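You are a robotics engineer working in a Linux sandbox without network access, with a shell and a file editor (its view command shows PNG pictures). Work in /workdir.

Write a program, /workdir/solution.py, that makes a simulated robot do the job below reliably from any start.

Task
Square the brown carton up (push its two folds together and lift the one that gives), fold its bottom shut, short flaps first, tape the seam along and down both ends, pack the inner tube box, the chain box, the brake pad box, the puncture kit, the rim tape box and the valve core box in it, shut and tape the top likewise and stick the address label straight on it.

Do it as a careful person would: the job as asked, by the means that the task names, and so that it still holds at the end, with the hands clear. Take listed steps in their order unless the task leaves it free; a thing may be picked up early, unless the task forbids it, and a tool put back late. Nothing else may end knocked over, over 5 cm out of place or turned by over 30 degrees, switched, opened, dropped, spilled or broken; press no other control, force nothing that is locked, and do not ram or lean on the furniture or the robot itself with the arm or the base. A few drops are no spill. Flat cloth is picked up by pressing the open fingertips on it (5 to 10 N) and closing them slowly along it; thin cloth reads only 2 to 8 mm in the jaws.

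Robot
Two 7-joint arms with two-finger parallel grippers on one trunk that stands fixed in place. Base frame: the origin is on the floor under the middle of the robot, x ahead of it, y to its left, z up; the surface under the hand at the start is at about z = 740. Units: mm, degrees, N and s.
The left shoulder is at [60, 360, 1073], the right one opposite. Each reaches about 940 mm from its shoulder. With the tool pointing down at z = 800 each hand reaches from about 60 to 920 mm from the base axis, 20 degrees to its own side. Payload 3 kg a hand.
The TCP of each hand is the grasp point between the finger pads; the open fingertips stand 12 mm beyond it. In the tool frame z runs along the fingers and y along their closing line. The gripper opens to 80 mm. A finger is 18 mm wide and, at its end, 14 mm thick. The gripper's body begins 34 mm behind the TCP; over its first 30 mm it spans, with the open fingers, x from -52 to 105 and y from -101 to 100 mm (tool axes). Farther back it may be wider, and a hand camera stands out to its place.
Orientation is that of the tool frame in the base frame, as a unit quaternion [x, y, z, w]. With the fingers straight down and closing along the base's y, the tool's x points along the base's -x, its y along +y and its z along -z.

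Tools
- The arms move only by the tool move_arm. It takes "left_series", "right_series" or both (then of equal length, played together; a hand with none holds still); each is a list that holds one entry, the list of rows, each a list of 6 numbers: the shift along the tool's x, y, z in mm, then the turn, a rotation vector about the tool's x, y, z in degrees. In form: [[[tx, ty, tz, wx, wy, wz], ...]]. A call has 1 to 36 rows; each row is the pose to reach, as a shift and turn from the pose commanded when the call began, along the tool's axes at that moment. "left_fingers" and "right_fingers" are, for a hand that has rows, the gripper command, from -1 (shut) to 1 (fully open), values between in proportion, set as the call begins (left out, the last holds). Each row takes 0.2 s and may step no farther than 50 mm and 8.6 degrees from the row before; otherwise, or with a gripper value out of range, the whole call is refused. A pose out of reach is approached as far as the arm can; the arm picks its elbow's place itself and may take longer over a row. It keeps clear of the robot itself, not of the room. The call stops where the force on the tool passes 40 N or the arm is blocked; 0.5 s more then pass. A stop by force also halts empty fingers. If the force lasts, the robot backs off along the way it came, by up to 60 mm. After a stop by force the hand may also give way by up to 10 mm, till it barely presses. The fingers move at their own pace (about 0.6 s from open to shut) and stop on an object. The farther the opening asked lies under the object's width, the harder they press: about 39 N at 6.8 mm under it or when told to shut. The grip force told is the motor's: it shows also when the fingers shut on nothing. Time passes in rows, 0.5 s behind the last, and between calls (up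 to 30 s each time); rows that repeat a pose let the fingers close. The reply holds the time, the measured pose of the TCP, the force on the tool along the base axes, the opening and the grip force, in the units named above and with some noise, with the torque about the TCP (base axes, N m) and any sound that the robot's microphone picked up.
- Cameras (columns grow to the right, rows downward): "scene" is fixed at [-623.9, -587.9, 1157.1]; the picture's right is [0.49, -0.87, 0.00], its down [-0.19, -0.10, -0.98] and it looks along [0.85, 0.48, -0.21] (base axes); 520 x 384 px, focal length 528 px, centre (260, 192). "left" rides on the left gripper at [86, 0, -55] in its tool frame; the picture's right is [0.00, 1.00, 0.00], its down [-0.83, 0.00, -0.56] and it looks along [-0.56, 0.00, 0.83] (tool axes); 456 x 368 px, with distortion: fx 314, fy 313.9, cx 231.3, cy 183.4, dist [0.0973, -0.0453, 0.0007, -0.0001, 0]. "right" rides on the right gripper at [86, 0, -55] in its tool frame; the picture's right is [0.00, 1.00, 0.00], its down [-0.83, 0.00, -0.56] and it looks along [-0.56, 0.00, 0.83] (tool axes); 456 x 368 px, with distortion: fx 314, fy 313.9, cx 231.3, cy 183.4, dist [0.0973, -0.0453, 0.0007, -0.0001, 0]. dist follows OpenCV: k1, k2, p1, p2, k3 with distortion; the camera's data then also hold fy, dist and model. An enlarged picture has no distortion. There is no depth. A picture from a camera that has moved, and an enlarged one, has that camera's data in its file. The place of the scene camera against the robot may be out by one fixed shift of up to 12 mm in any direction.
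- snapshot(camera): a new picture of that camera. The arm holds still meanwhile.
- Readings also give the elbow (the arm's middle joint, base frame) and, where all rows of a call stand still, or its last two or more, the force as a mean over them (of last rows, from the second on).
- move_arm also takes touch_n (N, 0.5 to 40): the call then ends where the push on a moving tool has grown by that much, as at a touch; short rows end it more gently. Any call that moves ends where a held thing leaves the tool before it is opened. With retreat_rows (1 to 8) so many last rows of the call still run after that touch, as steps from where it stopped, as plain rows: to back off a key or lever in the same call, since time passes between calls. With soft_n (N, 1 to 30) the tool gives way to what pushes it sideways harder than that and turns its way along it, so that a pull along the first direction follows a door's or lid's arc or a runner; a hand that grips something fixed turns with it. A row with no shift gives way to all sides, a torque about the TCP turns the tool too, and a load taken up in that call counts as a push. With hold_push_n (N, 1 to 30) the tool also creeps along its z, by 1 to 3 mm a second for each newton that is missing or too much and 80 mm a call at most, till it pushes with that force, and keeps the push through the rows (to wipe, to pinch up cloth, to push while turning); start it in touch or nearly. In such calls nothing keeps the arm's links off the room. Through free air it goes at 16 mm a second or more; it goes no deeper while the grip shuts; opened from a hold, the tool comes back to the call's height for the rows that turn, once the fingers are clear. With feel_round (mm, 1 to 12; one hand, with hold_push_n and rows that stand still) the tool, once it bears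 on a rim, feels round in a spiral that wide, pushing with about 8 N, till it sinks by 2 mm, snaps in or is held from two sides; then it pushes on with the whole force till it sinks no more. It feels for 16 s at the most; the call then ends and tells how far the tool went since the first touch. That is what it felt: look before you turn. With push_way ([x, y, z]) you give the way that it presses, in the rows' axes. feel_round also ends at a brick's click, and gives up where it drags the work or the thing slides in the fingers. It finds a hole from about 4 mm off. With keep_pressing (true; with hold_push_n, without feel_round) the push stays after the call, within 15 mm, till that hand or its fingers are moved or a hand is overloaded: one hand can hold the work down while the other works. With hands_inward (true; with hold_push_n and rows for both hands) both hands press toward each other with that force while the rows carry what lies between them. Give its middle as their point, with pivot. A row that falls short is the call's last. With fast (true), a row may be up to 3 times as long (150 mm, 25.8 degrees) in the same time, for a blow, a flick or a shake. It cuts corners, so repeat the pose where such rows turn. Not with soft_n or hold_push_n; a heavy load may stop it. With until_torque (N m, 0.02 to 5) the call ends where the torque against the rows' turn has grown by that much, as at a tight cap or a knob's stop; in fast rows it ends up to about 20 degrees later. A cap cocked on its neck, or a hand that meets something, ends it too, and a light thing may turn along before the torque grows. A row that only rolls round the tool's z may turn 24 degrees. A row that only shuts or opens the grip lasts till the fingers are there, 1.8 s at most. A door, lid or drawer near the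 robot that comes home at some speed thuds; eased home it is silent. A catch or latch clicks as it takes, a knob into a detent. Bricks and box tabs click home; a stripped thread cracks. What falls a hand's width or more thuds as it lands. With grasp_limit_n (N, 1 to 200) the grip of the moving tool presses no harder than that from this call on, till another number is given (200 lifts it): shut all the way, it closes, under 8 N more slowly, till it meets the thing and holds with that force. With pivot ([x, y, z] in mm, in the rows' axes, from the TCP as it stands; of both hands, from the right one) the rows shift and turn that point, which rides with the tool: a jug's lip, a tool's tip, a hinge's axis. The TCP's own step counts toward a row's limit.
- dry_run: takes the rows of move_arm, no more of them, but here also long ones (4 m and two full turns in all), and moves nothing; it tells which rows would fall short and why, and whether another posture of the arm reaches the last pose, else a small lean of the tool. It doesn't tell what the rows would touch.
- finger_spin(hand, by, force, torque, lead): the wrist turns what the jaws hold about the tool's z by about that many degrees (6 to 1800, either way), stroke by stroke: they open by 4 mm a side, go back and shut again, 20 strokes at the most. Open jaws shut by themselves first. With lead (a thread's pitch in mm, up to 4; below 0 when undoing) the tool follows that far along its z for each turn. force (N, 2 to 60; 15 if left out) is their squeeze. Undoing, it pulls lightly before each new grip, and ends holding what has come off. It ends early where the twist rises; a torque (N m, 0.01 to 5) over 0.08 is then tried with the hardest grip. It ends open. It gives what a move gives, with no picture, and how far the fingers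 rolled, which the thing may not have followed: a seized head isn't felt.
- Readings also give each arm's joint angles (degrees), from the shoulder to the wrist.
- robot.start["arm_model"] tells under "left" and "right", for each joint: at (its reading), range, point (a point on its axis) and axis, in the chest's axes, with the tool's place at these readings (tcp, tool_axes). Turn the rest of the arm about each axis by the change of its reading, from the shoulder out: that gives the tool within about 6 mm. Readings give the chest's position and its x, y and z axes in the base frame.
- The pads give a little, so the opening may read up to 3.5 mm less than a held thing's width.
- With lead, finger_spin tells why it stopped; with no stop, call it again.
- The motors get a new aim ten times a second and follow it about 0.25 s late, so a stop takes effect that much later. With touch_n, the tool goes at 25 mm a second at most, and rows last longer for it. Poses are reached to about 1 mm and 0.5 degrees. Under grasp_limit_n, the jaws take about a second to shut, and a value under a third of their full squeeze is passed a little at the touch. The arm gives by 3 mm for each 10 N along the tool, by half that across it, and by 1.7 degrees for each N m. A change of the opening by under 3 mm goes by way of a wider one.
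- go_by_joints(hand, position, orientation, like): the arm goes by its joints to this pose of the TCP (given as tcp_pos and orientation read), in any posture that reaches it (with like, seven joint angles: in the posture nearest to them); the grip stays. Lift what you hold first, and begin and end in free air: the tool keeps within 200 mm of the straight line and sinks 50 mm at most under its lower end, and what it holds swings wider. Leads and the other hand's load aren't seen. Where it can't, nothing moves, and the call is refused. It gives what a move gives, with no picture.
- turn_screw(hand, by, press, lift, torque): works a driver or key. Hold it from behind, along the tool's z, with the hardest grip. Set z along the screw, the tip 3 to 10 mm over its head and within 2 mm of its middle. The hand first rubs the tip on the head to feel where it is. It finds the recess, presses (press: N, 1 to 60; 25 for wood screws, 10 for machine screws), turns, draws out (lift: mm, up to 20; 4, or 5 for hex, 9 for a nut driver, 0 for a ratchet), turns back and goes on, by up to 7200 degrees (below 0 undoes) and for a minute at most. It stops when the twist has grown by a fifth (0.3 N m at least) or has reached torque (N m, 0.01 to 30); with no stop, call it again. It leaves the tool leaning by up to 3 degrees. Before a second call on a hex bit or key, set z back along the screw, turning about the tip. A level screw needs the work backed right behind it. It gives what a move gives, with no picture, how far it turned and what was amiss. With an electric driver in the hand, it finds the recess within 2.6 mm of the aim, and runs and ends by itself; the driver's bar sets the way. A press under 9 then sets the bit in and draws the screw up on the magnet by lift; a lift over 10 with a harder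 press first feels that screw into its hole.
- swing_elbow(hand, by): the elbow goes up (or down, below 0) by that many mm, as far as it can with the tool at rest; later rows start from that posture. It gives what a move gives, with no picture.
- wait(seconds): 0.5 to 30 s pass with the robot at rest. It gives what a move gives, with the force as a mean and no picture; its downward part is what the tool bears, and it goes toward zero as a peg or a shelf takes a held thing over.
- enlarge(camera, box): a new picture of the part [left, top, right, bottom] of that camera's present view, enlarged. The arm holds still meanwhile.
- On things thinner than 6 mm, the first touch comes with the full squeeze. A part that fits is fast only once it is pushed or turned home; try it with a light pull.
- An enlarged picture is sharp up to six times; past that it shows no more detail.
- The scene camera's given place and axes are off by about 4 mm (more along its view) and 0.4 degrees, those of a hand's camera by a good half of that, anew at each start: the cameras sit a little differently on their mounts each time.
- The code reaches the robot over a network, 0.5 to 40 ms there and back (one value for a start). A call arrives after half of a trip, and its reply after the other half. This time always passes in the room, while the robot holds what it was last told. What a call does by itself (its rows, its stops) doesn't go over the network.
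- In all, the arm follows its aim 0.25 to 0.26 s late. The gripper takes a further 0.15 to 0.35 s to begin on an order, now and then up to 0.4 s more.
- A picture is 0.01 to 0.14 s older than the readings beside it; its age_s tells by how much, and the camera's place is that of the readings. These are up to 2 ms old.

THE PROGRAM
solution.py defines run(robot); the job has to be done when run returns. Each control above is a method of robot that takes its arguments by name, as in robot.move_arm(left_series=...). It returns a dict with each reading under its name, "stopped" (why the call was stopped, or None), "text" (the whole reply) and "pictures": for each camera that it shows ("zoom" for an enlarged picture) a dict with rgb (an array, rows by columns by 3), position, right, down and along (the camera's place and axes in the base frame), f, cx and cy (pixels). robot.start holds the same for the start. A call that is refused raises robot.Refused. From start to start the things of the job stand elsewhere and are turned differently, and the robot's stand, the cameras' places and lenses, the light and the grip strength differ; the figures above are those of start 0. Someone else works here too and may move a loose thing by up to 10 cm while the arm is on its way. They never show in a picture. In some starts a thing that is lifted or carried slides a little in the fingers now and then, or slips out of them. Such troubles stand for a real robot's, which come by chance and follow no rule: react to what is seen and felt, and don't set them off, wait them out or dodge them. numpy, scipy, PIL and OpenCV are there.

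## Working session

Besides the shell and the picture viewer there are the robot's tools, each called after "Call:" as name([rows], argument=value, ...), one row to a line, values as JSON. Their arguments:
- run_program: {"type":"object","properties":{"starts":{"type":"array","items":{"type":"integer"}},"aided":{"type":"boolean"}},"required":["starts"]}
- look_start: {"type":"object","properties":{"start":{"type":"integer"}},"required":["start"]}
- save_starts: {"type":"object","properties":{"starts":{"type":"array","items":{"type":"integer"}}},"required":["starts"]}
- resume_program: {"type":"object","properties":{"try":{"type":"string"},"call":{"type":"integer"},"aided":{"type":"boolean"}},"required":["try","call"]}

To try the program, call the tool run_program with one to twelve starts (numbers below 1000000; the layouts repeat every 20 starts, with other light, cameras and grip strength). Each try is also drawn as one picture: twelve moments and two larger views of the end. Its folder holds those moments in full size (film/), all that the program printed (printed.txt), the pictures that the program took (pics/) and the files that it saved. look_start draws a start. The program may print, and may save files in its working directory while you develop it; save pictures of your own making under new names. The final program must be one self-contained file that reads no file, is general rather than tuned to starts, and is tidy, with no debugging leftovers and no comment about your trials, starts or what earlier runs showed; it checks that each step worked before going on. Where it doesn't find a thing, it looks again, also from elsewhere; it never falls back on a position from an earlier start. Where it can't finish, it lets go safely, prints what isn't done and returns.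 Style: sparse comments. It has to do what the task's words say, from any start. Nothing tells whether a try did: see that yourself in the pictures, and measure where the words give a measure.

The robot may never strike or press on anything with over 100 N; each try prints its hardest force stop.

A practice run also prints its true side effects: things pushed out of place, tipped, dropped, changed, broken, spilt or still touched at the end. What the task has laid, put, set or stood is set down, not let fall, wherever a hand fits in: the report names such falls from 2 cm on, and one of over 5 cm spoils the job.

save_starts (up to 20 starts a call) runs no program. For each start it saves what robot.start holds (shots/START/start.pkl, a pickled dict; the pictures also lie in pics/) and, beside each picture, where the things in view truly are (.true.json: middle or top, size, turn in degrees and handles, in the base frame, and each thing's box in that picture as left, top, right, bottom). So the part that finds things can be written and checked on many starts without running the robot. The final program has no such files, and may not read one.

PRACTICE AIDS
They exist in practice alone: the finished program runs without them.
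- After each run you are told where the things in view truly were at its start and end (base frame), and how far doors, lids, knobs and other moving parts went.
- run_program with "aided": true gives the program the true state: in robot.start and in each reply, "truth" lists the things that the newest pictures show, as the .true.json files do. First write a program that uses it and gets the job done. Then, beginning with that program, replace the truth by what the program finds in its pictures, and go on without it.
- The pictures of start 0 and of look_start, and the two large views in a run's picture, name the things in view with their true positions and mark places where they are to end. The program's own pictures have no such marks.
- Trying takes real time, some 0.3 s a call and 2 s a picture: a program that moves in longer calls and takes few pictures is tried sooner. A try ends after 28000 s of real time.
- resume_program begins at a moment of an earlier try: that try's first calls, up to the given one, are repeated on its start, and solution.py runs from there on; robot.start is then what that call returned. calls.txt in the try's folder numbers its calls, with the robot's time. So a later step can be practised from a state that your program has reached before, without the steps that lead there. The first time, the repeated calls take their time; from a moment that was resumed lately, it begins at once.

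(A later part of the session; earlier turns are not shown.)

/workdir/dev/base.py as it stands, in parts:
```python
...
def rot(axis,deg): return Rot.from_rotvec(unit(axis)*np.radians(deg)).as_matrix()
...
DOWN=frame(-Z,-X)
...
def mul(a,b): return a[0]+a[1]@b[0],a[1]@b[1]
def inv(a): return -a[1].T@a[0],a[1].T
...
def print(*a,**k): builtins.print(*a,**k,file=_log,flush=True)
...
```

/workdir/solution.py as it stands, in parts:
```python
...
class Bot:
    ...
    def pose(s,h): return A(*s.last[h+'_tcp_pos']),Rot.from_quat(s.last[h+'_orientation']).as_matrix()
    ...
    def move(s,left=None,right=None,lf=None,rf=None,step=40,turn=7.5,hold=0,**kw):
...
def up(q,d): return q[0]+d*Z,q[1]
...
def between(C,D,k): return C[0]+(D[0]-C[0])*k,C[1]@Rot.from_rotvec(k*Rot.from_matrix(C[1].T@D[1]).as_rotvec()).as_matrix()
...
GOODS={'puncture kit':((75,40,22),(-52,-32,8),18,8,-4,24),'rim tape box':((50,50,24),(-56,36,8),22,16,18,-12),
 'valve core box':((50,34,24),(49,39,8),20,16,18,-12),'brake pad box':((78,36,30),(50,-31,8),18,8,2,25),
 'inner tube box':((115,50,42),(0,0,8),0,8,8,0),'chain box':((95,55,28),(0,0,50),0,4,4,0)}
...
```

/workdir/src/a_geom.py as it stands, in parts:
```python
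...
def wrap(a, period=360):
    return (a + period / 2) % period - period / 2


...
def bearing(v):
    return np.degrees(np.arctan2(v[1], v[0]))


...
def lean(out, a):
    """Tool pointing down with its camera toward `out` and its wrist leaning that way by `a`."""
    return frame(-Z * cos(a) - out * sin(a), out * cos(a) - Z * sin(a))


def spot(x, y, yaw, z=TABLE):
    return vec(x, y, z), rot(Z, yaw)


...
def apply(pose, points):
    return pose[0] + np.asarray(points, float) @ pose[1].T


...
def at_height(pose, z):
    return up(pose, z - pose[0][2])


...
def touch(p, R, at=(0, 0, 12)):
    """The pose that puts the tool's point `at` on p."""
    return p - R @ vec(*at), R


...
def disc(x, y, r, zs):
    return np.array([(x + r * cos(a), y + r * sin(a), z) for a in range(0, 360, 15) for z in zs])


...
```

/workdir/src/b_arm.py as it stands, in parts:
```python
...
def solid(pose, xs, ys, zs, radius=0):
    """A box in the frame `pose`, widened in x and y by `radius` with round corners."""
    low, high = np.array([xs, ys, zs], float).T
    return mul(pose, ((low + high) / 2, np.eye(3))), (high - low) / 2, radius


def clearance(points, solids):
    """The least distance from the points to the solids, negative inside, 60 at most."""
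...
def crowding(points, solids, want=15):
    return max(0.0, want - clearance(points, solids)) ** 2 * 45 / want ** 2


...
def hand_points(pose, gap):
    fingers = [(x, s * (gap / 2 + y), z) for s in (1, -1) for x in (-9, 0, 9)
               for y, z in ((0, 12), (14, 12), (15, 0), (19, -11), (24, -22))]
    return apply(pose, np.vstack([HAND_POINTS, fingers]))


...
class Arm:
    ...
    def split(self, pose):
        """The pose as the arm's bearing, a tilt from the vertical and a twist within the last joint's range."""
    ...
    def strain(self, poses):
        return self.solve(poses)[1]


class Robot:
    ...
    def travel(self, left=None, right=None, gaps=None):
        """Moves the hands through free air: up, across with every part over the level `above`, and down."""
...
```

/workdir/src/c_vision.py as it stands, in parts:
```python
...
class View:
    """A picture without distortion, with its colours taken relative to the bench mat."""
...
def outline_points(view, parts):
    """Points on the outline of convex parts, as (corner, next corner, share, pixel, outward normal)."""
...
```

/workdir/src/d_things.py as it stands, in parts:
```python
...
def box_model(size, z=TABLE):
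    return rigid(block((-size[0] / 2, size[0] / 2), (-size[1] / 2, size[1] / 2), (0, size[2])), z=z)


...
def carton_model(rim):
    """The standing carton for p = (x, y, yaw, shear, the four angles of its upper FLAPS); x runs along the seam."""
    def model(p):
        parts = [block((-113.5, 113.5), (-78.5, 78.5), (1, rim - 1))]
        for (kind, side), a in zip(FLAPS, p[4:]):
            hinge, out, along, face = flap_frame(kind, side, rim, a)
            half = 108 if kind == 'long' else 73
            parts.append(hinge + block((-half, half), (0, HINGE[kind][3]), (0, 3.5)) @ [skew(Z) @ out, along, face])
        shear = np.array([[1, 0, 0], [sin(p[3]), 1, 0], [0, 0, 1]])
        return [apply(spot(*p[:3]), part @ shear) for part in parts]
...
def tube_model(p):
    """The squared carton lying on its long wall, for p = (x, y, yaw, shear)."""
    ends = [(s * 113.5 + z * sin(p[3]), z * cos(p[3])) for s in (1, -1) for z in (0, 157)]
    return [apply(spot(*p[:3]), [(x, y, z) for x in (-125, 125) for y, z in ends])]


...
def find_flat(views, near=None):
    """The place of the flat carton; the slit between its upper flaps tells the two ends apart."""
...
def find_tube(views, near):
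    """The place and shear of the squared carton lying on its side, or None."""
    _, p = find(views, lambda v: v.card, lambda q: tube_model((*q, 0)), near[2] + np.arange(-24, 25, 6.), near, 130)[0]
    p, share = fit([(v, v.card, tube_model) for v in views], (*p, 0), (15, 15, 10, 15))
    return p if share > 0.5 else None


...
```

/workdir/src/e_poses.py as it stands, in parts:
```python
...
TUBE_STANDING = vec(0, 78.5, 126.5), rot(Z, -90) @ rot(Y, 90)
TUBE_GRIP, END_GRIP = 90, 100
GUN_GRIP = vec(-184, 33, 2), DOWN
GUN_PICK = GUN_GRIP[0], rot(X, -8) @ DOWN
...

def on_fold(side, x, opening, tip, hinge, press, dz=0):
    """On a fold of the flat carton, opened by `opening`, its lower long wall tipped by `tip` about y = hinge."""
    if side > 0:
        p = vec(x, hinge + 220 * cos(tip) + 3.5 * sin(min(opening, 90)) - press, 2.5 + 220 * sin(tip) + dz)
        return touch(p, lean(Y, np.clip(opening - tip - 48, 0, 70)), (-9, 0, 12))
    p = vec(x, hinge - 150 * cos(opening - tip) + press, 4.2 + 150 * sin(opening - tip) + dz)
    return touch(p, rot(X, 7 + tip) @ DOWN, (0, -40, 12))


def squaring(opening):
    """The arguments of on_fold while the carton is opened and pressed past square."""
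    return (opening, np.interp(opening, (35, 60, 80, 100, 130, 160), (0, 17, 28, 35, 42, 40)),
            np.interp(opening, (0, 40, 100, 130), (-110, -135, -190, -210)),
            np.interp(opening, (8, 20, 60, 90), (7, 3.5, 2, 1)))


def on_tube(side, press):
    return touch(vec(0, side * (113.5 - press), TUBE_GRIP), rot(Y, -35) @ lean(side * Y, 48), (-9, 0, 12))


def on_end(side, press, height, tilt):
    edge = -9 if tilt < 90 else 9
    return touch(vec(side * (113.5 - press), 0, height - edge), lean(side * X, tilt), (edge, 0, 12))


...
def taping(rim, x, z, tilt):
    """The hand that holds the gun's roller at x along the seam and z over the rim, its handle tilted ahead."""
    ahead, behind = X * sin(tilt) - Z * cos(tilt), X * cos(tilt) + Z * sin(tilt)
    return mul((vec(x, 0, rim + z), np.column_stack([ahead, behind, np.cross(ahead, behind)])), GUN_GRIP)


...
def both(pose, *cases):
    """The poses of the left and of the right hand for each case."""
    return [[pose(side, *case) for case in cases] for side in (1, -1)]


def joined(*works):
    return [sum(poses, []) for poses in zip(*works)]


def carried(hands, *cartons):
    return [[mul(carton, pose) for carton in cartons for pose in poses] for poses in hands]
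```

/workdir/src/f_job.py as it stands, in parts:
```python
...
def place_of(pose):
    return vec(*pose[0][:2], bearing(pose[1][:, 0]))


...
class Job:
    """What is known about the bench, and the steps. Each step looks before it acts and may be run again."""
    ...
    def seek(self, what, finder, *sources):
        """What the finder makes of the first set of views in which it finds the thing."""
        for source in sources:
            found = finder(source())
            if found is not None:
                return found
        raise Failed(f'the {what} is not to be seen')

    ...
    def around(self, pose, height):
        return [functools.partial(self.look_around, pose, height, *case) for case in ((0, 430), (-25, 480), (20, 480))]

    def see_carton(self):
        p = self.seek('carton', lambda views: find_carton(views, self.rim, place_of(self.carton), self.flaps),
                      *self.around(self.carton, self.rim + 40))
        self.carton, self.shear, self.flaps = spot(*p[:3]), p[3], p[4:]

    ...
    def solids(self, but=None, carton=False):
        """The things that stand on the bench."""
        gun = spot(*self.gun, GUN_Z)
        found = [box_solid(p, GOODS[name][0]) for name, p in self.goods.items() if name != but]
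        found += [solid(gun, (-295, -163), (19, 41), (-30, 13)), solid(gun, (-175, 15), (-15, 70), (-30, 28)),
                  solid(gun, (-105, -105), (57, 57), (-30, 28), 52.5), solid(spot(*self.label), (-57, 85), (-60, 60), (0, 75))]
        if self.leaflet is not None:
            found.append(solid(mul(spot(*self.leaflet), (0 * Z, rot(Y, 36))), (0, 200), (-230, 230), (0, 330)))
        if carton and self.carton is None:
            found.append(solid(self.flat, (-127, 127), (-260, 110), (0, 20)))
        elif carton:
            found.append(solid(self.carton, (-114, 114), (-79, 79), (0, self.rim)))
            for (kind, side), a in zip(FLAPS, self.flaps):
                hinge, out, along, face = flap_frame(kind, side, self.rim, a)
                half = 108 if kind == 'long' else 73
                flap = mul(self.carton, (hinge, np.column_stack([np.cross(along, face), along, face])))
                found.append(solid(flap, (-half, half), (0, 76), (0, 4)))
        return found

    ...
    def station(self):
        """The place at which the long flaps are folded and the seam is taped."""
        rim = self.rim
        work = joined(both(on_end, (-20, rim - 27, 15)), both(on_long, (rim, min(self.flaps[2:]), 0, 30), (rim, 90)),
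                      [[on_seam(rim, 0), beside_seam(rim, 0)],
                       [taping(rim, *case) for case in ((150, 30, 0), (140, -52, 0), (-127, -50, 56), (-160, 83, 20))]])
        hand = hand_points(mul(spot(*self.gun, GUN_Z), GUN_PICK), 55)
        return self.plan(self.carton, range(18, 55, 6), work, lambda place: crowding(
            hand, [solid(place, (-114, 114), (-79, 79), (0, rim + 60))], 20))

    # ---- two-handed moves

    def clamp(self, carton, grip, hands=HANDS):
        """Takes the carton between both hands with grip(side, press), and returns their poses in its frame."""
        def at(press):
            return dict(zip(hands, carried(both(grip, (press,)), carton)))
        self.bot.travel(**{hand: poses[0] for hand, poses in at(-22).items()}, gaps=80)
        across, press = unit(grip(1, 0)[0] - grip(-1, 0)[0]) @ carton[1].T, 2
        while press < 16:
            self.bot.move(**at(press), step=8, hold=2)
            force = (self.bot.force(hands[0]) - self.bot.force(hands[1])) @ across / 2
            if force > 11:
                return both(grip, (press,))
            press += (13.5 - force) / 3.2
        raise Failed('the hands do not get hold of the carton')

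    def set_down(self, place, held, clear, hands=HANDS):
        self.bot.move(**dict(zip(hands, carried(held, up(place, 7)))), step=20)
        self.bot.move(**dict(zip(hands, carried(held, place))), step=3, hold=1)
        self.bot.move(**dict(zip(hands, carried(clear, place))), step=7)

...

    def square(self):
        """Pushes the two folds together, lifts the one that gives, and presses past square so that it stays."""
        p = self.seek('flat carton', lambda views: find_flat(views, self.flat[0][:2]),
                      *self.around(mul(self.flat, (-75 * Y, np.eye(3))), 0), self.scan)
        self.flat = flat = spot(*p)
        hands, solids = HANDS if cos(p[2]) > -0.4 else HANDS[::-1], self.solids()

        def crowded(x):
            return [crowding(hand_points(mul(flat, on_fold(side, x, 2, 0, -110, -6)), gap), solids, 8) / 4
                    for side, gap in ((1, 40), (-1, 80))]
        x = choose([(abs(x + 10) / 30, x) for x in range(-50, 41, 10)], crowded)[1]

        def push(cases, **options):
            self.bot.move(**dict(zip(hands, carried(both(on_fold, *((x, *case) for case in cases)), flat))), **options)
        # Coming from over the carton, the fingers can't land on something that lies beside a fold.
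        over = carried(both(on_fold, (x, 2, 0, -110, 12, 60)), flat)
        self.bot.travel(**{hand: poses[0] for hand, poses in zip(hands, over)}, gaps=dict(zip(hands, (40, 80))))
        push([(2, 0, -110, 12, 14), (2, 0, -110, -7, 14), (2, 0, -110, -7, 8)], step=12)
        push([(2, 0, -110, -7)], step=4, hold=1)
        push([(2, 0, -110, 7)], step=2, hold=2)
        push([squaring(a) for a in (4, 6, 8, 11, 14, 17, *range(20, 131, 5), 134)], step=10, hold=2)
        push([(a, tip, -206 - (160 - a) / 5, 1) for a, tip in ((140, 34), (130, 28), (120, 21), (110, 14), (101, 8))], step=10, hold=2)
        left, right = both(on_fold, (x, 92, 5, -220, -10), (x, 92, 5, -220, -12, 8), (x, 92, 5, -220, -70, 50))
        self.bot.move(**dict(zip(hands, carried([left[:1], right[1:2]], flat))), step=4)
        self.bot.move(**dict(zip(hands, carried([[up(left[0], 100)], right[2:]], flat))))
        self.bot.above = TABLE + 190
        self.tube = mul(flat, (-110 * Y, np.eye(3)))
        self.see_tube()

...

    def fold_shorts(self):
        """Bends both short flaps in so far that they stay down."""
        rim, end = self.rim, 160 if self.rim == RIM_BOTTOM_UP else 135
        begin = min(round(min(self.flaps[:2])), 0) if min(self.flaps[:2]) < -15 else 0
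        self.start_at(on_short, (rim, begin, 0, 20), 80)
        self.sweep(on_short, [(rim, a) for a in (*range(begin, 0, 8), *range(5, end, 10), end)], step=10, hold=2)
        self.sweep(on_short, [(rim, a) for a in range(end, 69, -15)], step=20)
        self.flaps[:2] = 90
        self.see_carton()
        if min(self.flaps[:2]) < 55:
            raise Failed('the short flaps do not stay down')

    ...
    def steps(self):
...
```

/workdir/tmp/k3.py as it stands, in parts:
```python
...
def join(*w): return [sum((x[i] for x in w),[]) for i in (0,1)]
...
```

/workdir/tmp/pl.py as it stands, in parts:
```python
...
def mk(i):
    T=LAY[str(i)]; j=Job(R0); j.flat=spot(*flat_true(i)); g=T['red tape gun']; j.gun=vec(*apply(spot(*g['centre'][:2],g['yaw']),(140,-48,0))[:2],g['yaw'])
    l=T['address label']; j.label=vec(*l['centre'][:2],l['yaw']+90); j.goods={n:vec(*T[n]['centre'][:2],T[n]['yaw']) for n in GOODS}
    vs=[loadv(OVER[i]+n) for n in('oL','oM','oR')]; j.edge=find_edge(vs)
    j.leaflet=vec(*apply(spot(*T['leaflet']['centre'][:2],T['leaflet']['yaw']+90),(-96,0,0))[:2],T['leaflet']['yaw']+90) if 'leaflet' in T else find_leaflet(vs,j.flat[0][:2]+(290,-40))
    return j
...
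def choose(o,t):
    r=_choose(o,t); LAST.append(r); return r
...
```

View /workdir/tmp/m.png

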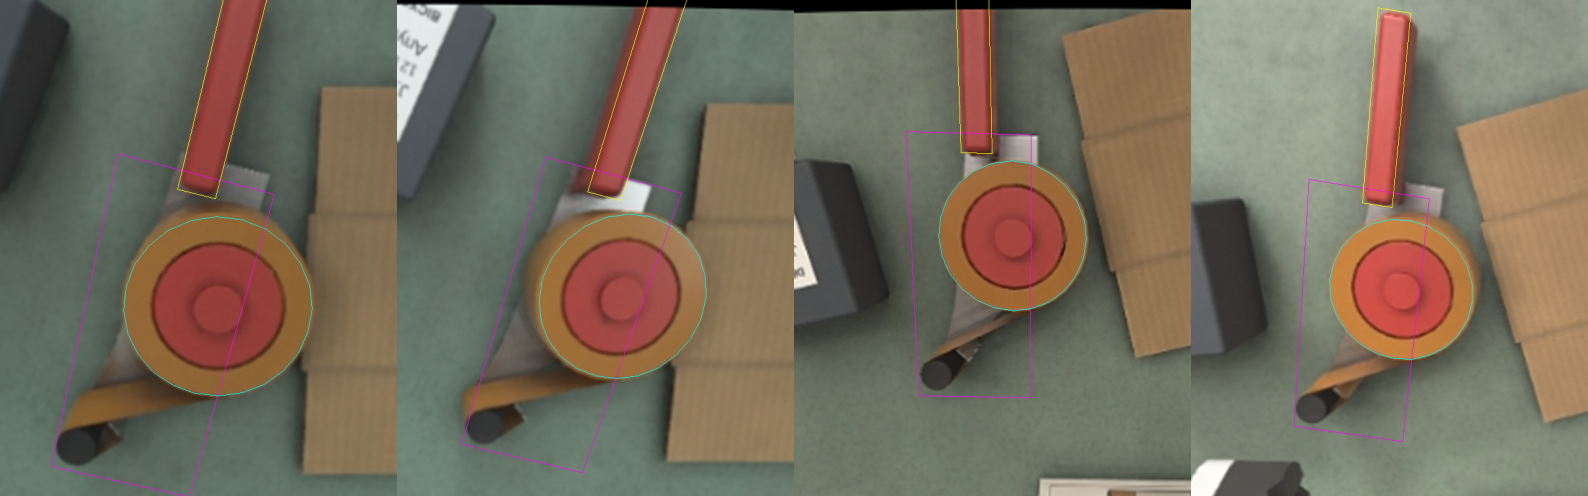

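```bash
cd /workdir; python3 - <<'E'
s=open('src/e_poses.py').read()
a=s.index('def on_fold'); b=s.index('def squaring')
s=s[:a]+'''def on_fold(side, x, twist, opening, tip, hinge, press, dz=0):
    """On a fold of the flat carton, opened by `opening`, its lower long wall tipped by `tip` about y = hinge."""
    if side > 0:
        p = vec(x, hinge + 220 * cos(tip) + 3.5 * sin(min(opening, 90)) - press, 2.5 + 220 * sin(tip) + dz)
        return touch(p, lean(Y, np.clip(opening - tip - 48, 0, 70)), (-9, 0, 12))
    p = vec(x, hinge - 150 * cos(opening - tip) + press, 4.4 + 150 * sin(opening - tip) + dz)
    twist *= np.interp(opening, (25, 60), (1, 0))
    return touch(p, rot(X, 9 + tip) @ rot(Z, twist) @ DOWN, (-9 * np.clip(twist / 5, -1, 1), -40, 12))


'''+s[b:]
open('src/e_poses.py','w').write(s)
s=open('src/f_job.py').read()
s=s.replace('''solid(gun, (-175, 15), (-15, 70), (-30, 28)),
''','''solid(gun, (-70, 14), (-14, 22), (-30, 28)),
                  solid(gun, (-175, -60), (15, 75), (-30, -26)),
''')
s=s.replace('''        def crowded(x):
            return [crowding(hand_points(mul(flat, on_fold(side, x, 2, 0, -110, -6)), gap), solids, 8) / 4
                    for side, gap in ((1, 40), (-1, 80))]
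        x = choose([(abs(x + 10) / 30, x) for x in range(-50, 41, 10)], crowded)[1]
''','''        def crowded(spots):
            return [crowding(hand_points(mul(flat, on_fold(side, *spots, 2, 0, -110, -6)), gap), solids, 10) * weight
                    for side, gap, weight in ((1, 40, 0.1), (-1, 80, 0.4))]
        x = choose([(abs(x + 10) / 30 + abs(twist) / 15, (x, twist)) for x in range(-42, 43, 12) for twist in range(-60, 61, 20)], crowded)[1]
''').replace("(x, *case) for case","(*x, *case) for case").replace("(x, 2, 0, -110, 12, 60)","(*x, 2, 0, -110, 12, 60)").replace("(x, 92, 5","(*x, 92, 5")
open('src/f_job.py','w').write(s)
E
cat > tmp/pl2.py <<'E'
exec(open('/workdir/tmp/pl.py').read().split('for i in map')[0])
for i in map(int,sys.argv[1:]):
    j=mk(i); sol=j.solids(); flat=j.flat
    def crowded(spots): return [crowding(hand_points(mul(flat, on_fold(side, *spots, 2, 0, -110, -6)), gap), sol, 10) * weight for side, gap, weight in ((1, 40, 0.1), (-1, 80, 0.4))]
    c,x=choose([(abs(x + 10) / 30 + abs(twist) / 15, (x, twist)) for x in range(-42, 43, 12) for twist in range(-60, 61, 20)], crowded)
    o=[i,x,[round(clearance(hand_points(mul(flat,on_fold(s,*x,2,0,-110,-6)),g),sol)) for s,g in((1,40),(-1,80))]]
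    o.append([round(min(clearance(hand_points(mul(flat,on_fold(s,*x,*squaring(a))),g),sol) for a in range(10,135,10))) for s,g in((1,40),(-1,80))])
    o+=[np.round(j.bot.arm[h].strain(ps)).astype(int) for h,ps in zip(HANDS,carried(joined(both(on_fold,*((*x,*squaring(a)) for a in(2,60,100,134))),both(on_fold,(*x,92,5,-220,-70,50)),carried(both(on_tube,(-20,)),(-110*Y,np.eye(3)))),flat))]
    T=mul(flat,(-110*Y,np.eye(3))); P=hand_points(mul(T,on_tube(-1,-22)),80); k=np.argmin([clearance(p[None],sol) for p in P])
    o+=[[round(clearance(hand_points(mul(T,on_tube(s,-22)),80),sol)) for s in(1,-1)],apply(inv(mul(T,on_tube(-1,-22))),P[k]),round(P[k][2]-740)]
    print(*o,flush=True)
E
(python3 tmp/pl2.py 0 1 2 3 4 5 6 7 8 9 > tmp/o1 2>&1 & python3 tmp/pl2.py 10 11 12 13 14 15 16 17 18 19 > tmp/o2 2>&1; wait; cat tmp/o1 tmp/o2)
```

```text
0 (-6, 0) [1, 12] [9, 30] [ 3  0  0  0  0 16] [ 0  0  0  0  0 18] [12, 8] [ 30. 101. -64.] 50
1 (42, 60) [14, -8] [22, 6] [ 0  0  0  0  0 16] [0 0 0 0 0 0] [23, -2] [ 89.  15. -51.] 56
2 (-30, 0) [44, 16] [55, 24] [3 0 0 0 0 3] [3 0 0 0 0 3] [60, 7] [105.  -5. -64.] 65
3 (18, 60) [3, 8] [10, 22] [0 0 0 0 0 3] [0 0 0 0 0 2] [12, 15] [ 23.1  74.1 -38. ] 55
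4 (-18, 0) [21, 8] [24, 14] [ 3  3  1  0  0 12] [0 0 0 0 0 3] [15, 10] [ 94.3  -5.  -55.3] 67
5 (42, 0) [-12, 60] [2, 60] [  0   0   0   0 502 131] [0 0 0 0 0 0] [27, 60] [ -22. -101.  -34.] 181
6 (-6, -20) [5, 7] [7, 13] [0 0 0 0 0 1] [0 0 0 0 0 2] [12, 7] [105.  -5. -64.] 65
7 (-30, 0) [17, 17] [24, 24] [0 0 0 0 0 1] [0 0 0 0 0 2] [42, 7] [105.  -5. -64.] 65
8 (-30, 0) [41, 16] [43, 24] [0 0 0 0 0 0] [0 0 0 0 0 0] [50, 7] [105.  -5. -64.] 65
9 (-42, 0) [17, 5] [24, 27] [0 0 0 0 0 0] [0 0 0 0 0 0] [45, 13] [ 89.  15. -51.] 56
10 (-18, 0) [13, 3] [24, 17] [0 0 0 0 0 3] [0 0 0 0 0 1] [35, -1] [ 24.7 101.  -44. ] 42
11 (-6, 0) [22, 16] [24, 33] [0 0 0 0 0 2] [0 0 0 0 0 0] [16, 11] [105.  15. -64.] 54
12 (-42, -60) [20, -8] [24, 8] [  3   0   0   0   0 283] [0 0 0 0 0 4] [21, -3] [ 97.   15.  -57.5] 55
13 (30, 0) [15, 9] [31, 17] [0 0 0 0 0 3] [0 0 0 0 0 0] [31, -8] [ 30. 101. -64.] 50
14 (-30, 0) [7, 3] [19, 16] [  1   0   0   0   0 123] [0 0 0 0 0 3] [19, 5] [ 27.3 101.  -54. ] 46
15 (-42, -60) [7, -7] [21, 13] [ 3  0  0  0  0 14] [0 0 0 0 0 4] [40, -3] [ 97.   15.  -57.5] 55
16 (-6, 0) [20, 3] [24, 23] [0 0 0 0 0 0] [0 0 0 0 0 0] [14, 3] [ 27.3 101.  -54. ] 46
17 (-6, 0) [18, 21] [19, 34] [0 0 0 0 0 3] [0 0 0 0 0 3] [30, 11] [105.  15. -64.] 54
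18 (42, 60) [5, -3] [21, 14] [0 0 0 0 0 0] [0 0 0 0 0 0] [24, -4] [105.  15. -64.] 54
19 (42, 40) [9, 2] [25, 16] [ 0  0  0  0  0 30] [0 0 0 0 0 0] [18, -4] [ 22.   74.1 -34. ] 54
```

```bash
cd /workdir; head -5 runs/049_start2/calls.txt | cut -c1-150; python3 - <<'E'
s=open('src/e_poses.py').read()
a=s.index('def squaring'); b=s.index('def on_end')
s=s[:a]+'''def squaring(slide):
    """The arguments of on_fold while the carton is opened, pressed past square and let down; its hinge slides."""
    opening = [(a, np.interp(a, (35, 60, 80, 100, 130, 160), (0, 17, 28, 35, 42, 40)),
                -110 - slide * np.interp(a, (0, 40, 100, 130), (0, 0.23, 0.73, 0.91)),
                np.interp(a, (8, 20, 60, 90), (7, 3.5, 2, 1))) for a in (4, 6, 8, 11, 14, 17, *range(20, 131, 5), 134)]
    return opening, [(a, tip, -110 - slide * (1.18 - a / 500), 1)
                     for a, tip in ((140, 34), (130, 28), (120, 21), (110, 14), (101, 8))]


def on_tube(side, press, roll):
    return touch(vec(0, side * (113.5 - press), TUBE_GRIP), rot(Y, roll) @ lean(side * Y, 48), (-9, 0, 12))


'''+s[b:]
s=s.replace("TUBE_GRIP, END_GRIP = 90, 100","TUBE_GRIP, END_GRIP = 104, 100")
open('src/e_poses.py','w').write(s)
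s=open('src/f_job.py').read()
a=s.index('    def square(self):'); b=s.index('    def fold_shorts')
s=s[:a]+'''    def hands_at(self, carton):
        """The hands that take the +y and the -y side of the flat or lying carton."""
        return HANDS if carton[1][1, 1] > -0.4 else HANDS[::-1]

    def plan_clamp(self, tube):
        """The cost and the hands' roll for taking the lying carton by its ends."""
        solids = self.solids()

        def troubles(roll):
            for hand, poses in zip(self.hands_at(tube), carried(both(on_tube, (-18, roll)), tube)):
                yield crowding(hand_points(poses[0], 80), solids)
                yield self.bot.arm[hand].strain(poses)[0]
        return choose([(abs(roll + 35) / 5, roll) for roll in (-35, -25, -15, -45)], troubles)

    def square(self):
        """Pushes the two folds together, lifts the one that gives, and presses past square so that it stays."""
        p = self.seek('flat carton', lambda views: find_flat(views, self.flat[0][:2]),
                      *self.around(mul(self.flat, (-75 * Y, np.eye(3))), 0), self.scan)
        self.flat = flat = spot(*p)
        hands, solids = self.hands_at(flat), self.solids()

        def crowded(touches):
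            return [crowding(hand_points(mul(flat, on_fold(side, *touches, 2, 0, -110, -6)), gap), solids, 10) * weight
                    for side, gap, weight in ((1, 40, 0.1), (-1, 80, 0.4))]
        touches = choose([(abs(x + 10) / 30 + abs(twist) / 15, (x, twist))
                          for x in range(-42, 43, 12) for twist in range(-60, 61, 20)], crowded)[1]
        slide = choose([(abs(slide - 90) / 30, slide) for slide in (70, 90, 110, 150)],
                       lambda slide: self.plan_clamp(mul(flat, (-slide * Y, np.eye(3))))[:1])[1]

        def folds(*cases):
            return carried(both(on_fold, *((*touches, *case) for case in cases)), flat)

        def push(*cases, **options):
            self.bot.move(**dict(zip(hands, folds(*cases))), **options)
        # Coming from over the carton, the fingers can't land on something that lies beside a fold.
        self.bot.travel(**{hand: poses[0] for hand, poses in zip(hands, folds((2, 0, -110, 12, 60)))}, gaps=dict(zip(hands, (40, 80))))
        push((2, 0, -110, 12, 14), (2, 0, -110, -7, 14), (2, 0, -110, -7, 8), step=12)
        push((2, 0, -110, -7), step=4, hold=1)
        push((2, 0, -110, 7), step=2, hold=2)
        for cases in squaring(slide):
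            push(*cases, step=10, hold=2)
        plus, minus = folds((92, 5, -110 - slide, -10), (92, 5, -110 - slide, -12, 8), (92, 5, -110 - slide, -70, 50))
        self.bot.move(**dict(zip(hands, (plus[0], minus[1]))), step=4)
        self.bot.move(**dict(zip(hands, (up(plus[0], 100), minus[2]))))
        self.bot.above = TABLE + 190
        self.tube = mul(flat, (-slide * Y, np.eye(3)))
        self.see_tube()

    def see_tube(self):
        p = self.seek('squared carton', lambda views: find_tube(views, place_of(self.tube)), *self.around(self.tube, 157))
        self.tube, self.shear = spot(*p[:3]), p[3]

    def stand_up(self):
        """Stands the tube on its top flaps."""
        tube = mul(self.tube, (TUBE_GRIP * sin(self.shear) * Y, np.eye(3)))
        hands, roll = self.hands_at(tube), self.plan_clamp(tube)[1]
        order = 1 if hands == HANDS else -1
        standing = mul((0 * Z, rot(Z, 90 - 90 * order)), TUBE_STANDING)
        work = joined(carried(both(on_tube, (-15, roll)), standing)[::order], both(on_short, (self.rim, 0), (self.rim, 160)),
                      both(on_end, (-20, self.rim - 27, 15)))
        goal = self.plan(tube, range(72, 97, 8), work)
        held = self.clamp(tube, lambda side, press: on_tube(side, press, roll), hands)
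        grip = TUBE_GRIP * Z, np.eye(3)
        ends = mul(tube, grip), mul(mul(goal, standing), grip)
        way = [mul(at_height(between(*ends, k), TABLE + 215), inv(grip)) for k in np.linspace(0, 1, 13)]
        self.bot.move(**dict(zip(hands, carried(held, *way))), step=25)
        self.set_down(mul(goal, standing), held, both(on_tube, (-20, roll)), hands)
        self.carton, self.bot.above = goal, TABLE + 280
        self.see_carton()

'''+s[b:]
s=s.replace("at(-22).items()","at(-18).items()")
s=s.replace('''        hand = hand_points(mul(spot(*self.gun, GUN_Z), GUN_PICK), 55)
        return self.plan(self.carton, range(18, 55, 6), work, lambda place: crowding(
            hand, [solid(place, (-114, 114), (-79, 79), (0, rim + 60))], 20))''','''        hand = hand_points(mul(spot(*self.gun, GUN_Z), GUN_PICK), 55)
        gun = apply(mul(taping(rim, 145, -52, 0), inv(GUN_GRIP)), np.vstack([disc(0, 0, 15, (-28, 28)), disc(-105, 57, 53, (-28, 28))]))
        solids = self.solids()

        def more(place):
            return (crowding(hand, [solid(place, (-114, 114), (-79, 79), (0, rim + 60))], 20) + crowding(apply(place, gun), solids)
                    + abs(bearing(place[1][:, 0]) - 36) / 8)
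        return self.plan(self.carton, range(18, 55, 6), work, more)''')
open('src/f_job.py','w').write(s)
E
cat > src/z_run.py <<'E'


def run(robot):
    job = Job(robot)
    for name, step in job.steps():
        step()
E
cat > dev/wrap.py <<'E'

# ================= dev wrapper
import pickle, base64, time, builtins, traceback
np.set_printoptions(precision=1, suppress=True, linewidth=200)
_log = open('log.txt', 'w')
def log(*a): builtins.print(*a, file=_log, flush=True)
class Proxy:
    def __init__(s, r, n=0, start=None):
        s.r, s.n, s.Refused, s.truth, s.t = r, n, r.Refused, {}, 0
        s.start = {**(start or {}), **r.start}
    def __getattr__(s, name):
        def call(**k):
            rep = getattr(s.r, name)(**k); s.n += 1; s.t = rep.get('time_s', s.t)
            if name in ('snapshot', 'enlarge'):
                for t in rep.get('truth') or []: s.truth[t['name']] = t; t['n'] = s.n
            elif VERBOSE or rep.get('stopped'):
                log('    %d %s %.0fs' % (s.n, name[:4], s.t), *['%s %s F%s g%.0f q%s' % (h[0], np.round(rep[h + '_tcp_pos']).astype(int), vec(*rep[h + '_ft_force']), rep[h + '_finger_gap'], np.round(rep[h + '_joint angles']).astype(int).tolist() if VERBOSE > 1 or rep.get('stopped') else '') for h in HANDS if VERBOSE > 1 or rep.get('stopped') or h + '_series' in k or k.get('hand') == h], str(rep.get('stopped') or '')[:150])
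            snd = [l for l in rep.get('text', '').split('\n') if 'sound' in l.lower() or 'heard' in l.lower()]
            if snd: log('    %d SOUND' % s.n, snd)
            return rep
        return call
def true_carton(px):
    T = px.truth; o = []
    if 'brown carton' in T:
        t = T['brown carton']; o.append('C%s y%s t%s' % (t['centre'], t['yaw'], t['tilt']))
    for n, t in sorted(T.items()):
        if 'now' in t and t['n'] >= px.n - 1: o.append('%s=%g' % (''.join(w[0] for w in n.split()[2:]), t['now']))
    return ' '.join(o)
def shot(px, tag, views, parts):
    ims = []
    for v in views:
        im = v.rgb.copy()
        if parts is not None:
            for p in outline_points(v, parts)[3]: cv2.circle(im, (int(round(p[0])), int(round(p[1]))), 1, (255, 0, 255), -1)
        ims.append(im)
    cv2.imwrite('v%03d_%s.png' % (px.n, tag), np.hstack(ims)[:, :, ::-1])
    pickle.dump([(v.picture, v.tool, v.gap_, v.hidden) for v in views], open('v%03d_%s.pkl' % (px.n, tag), 'wb'))
_vi = View.__init__
def _vi2(s, picture, tool, gap, mount=np.zeros(6), hidden=()):
    _vi(s, picture, tool, gap, mount, hidden); s.picture, s.gap_, s.hidden = picture, gap, hidden
View.__init__ = _vi2
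def terr(px, name, xy, yaw, per=180):
    t = px.truth.get(name)
    return '' if not t else 'err %s %.1f' % (np.array(xy) - t['centre'][:2], wrap(yaw - t['yaw'], per))
def hook(px):
    g = globals()
    def wrapf(name, model, extra):
        f = g[name]
        def w(views, *a, **k):
            t0 = time.process_time(); p = f(views, *a, **k)
            log('  %d %s' % (px.n, name), a[0] if a and isinstance(a[0], str) else '', None if p is None else vec(*p), '' if p is None and name != 'find_carton' else extra(p, *a), '%.1fs' % (time.process_time() - t0))
            if len(views) < 4 or p is None or name == 'find_flat': shot(px, name[5:], views, None if p is None else model(p, *a))
            return p
        g[name] = w
    def flat_err(p, *a):
        t = px.truth.get('brown carton'); return terr(px, 'brown carton', p[:2], p[2] - 90, 360)
    def carton_err(p, *a):
        t = px.truth.get('brown carton')
        if not t or p is None: return true_carton(px)
        d = (vec(*t['centre'][:2], 0) - vec(*p[:2], 0)) @ rot(Z, p[2])
        return 'err [%.1f %.1f] %.1f | ' % (d[0] - 0 * sin(p[3]), abs(d[1]) - 76.75, wrap(p[2] + p[3] - t['yaw'], 180)) + true_carton(px)
    wrapf('find_flat', lambda p, *a: flat_model(p), flat_err)
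    wrapf('find_tube', lambda p, *a: tube_model(p), lambda p, *a: flat_err(p) + ' ' + true_carton(px))
    wrapf('find_carton', lambda p, rim, *a: carton_model(rim)(p), carton_err)
    wrapf('find_gun', lambda p, *a: gun_model(p), lambda p, *a: terr(px, 'red tape gun', apply(spot(*p), (-140, 48, 0))[:2], p[2]))
    wrapf('find_label', lambda p, *a: label_model(p), lambda p, *a: terr(px, 'address label', p[:2], p[2] - 90))
    wrapf('find_box', lambda p, n, *a: box_model(GOODS[n][0])(p), lambda p, n, *a: terr(px, n, p[:2], p[2], 90 if 'rim' in n else 180))
    plan = Job.plan
    def plan2(s, *a, **k):
        t0 = time.process_time(); r = plan(s, *a, **k); log('  plan', place_of(r), 'cost %.1f' % LASTC[0], '%.1fs' % (time.process_time() - t0)); return r
    Job.plan = plan2
    ch = g['choose']
    def ch2(*a):
        r = ch(*a); LASTC[0] = r[0]
        if not isinstance(r[1], tuple) or np.ndim(r[1][0]) == 0: log('  choose', r)
        return r
    g['choose'] = ch2
LASTC = [0]
def run(robot):
    ck = pickle.loads(base64.b64decode(RESUME)) if RESUME else None
    px = Proxy(robot, ck['n'] if ck else 0, ck and ck['start']); hook(px)
    job = Job(px); first = 0
    if ck:
        job.__dict__.update(ck['job']); job.bot.__dict__.update(ck['bot']); first = ck['i']
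    try:
        if 'experiment' in globals(): return experiment(job, px)
        for i, (name, step) in enumerate(job.steps()):
            if i < first: continue
            if i > LAST: break
            pickle.dump({'n': px.n, 'i': i, 'start': {k: px.start[k] for k in ('arm_model', 'chest position')},
                         'job': {k: v for k, v in job.__dict__.items() if k != 'bot'},
                         'bot': {k: getattr(job.bot, k) for k in ('aim', 'above', 'mount')}}, open('ck%02d.pkl' % i, 'wb'))
            log('== %d %s (call %d, %.0fs)' % (i, name, px.n, px.t))
            if hasattr(job, 'attempt'): job.attempt(name, step)
            else: step()
        log('DONE', px.n, px.t)
    except Exception as e:
        log('FAILED', repr(e), [(f.name, f.lineno) for f in traceback.extract_tb(e.__traceback__)][1:])
        for h in HANDS: log('   ', h, job.bot.pose(h)[0], 'aim', job.bot.aim[h][0], np.round(job.bot.reply[h + '_joint angles']))
        log(job.bot.reply.get('text', '')[-400:])
    for cam in ('scene', 'left', 'right'):
        cv2.imwrite('end_%s.png' % cam, px.snapshot(camera=cam)['pictures'][cam]['rgb'][:, :, ::-1])
    log('end', true_carton(px))
E
cat > dev/b.py <<'E'
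"""b.py [final] [last=N] [v=N] [from=TRY:STEP] [x=file]"""
import sys,glob,base64,pickle
o=dict((a.split('=')+[''])[:2] for a in sys.argv[1:])
src=''.join(open(f).read() for f in sorted(glob.glob('/workdir/src/[a-z]_*.py')))
if 'final' not in o:
    res=''
    if 'from' in o:
        t,i=o['from'].split(':'); d=glob.glob('/workdir/runs/%s*'%t); assert len(d)==1,d
        raw=open('%s/ck%02d.pkl'%(d[0],int(i)),'rb').read(); res=base64.b64encode(raw).decode(); print('try',d[0].split('/')[-1],'call',pickle.loads(raw)['n'])
    src+='\nRESUME=%r\nLAST=%s\nVERBOSE=%s\n'%(res,o.get('last',99),o.get('v',1))+open('/workdir/dev/wrap.py').read()
    if 'x' in o: src+=open(o['x']).read()
open('/workdir/solution.py','w').write(src); compile(src,'s','exec')
E
python3 dev/b.py last=5 v=2
```

```text
1 3.0 s move_arm
2 4.8 s move_arm
3 6.1 s move_arm
4 8.4 s move_arm
5 12.0 s move_arm
```

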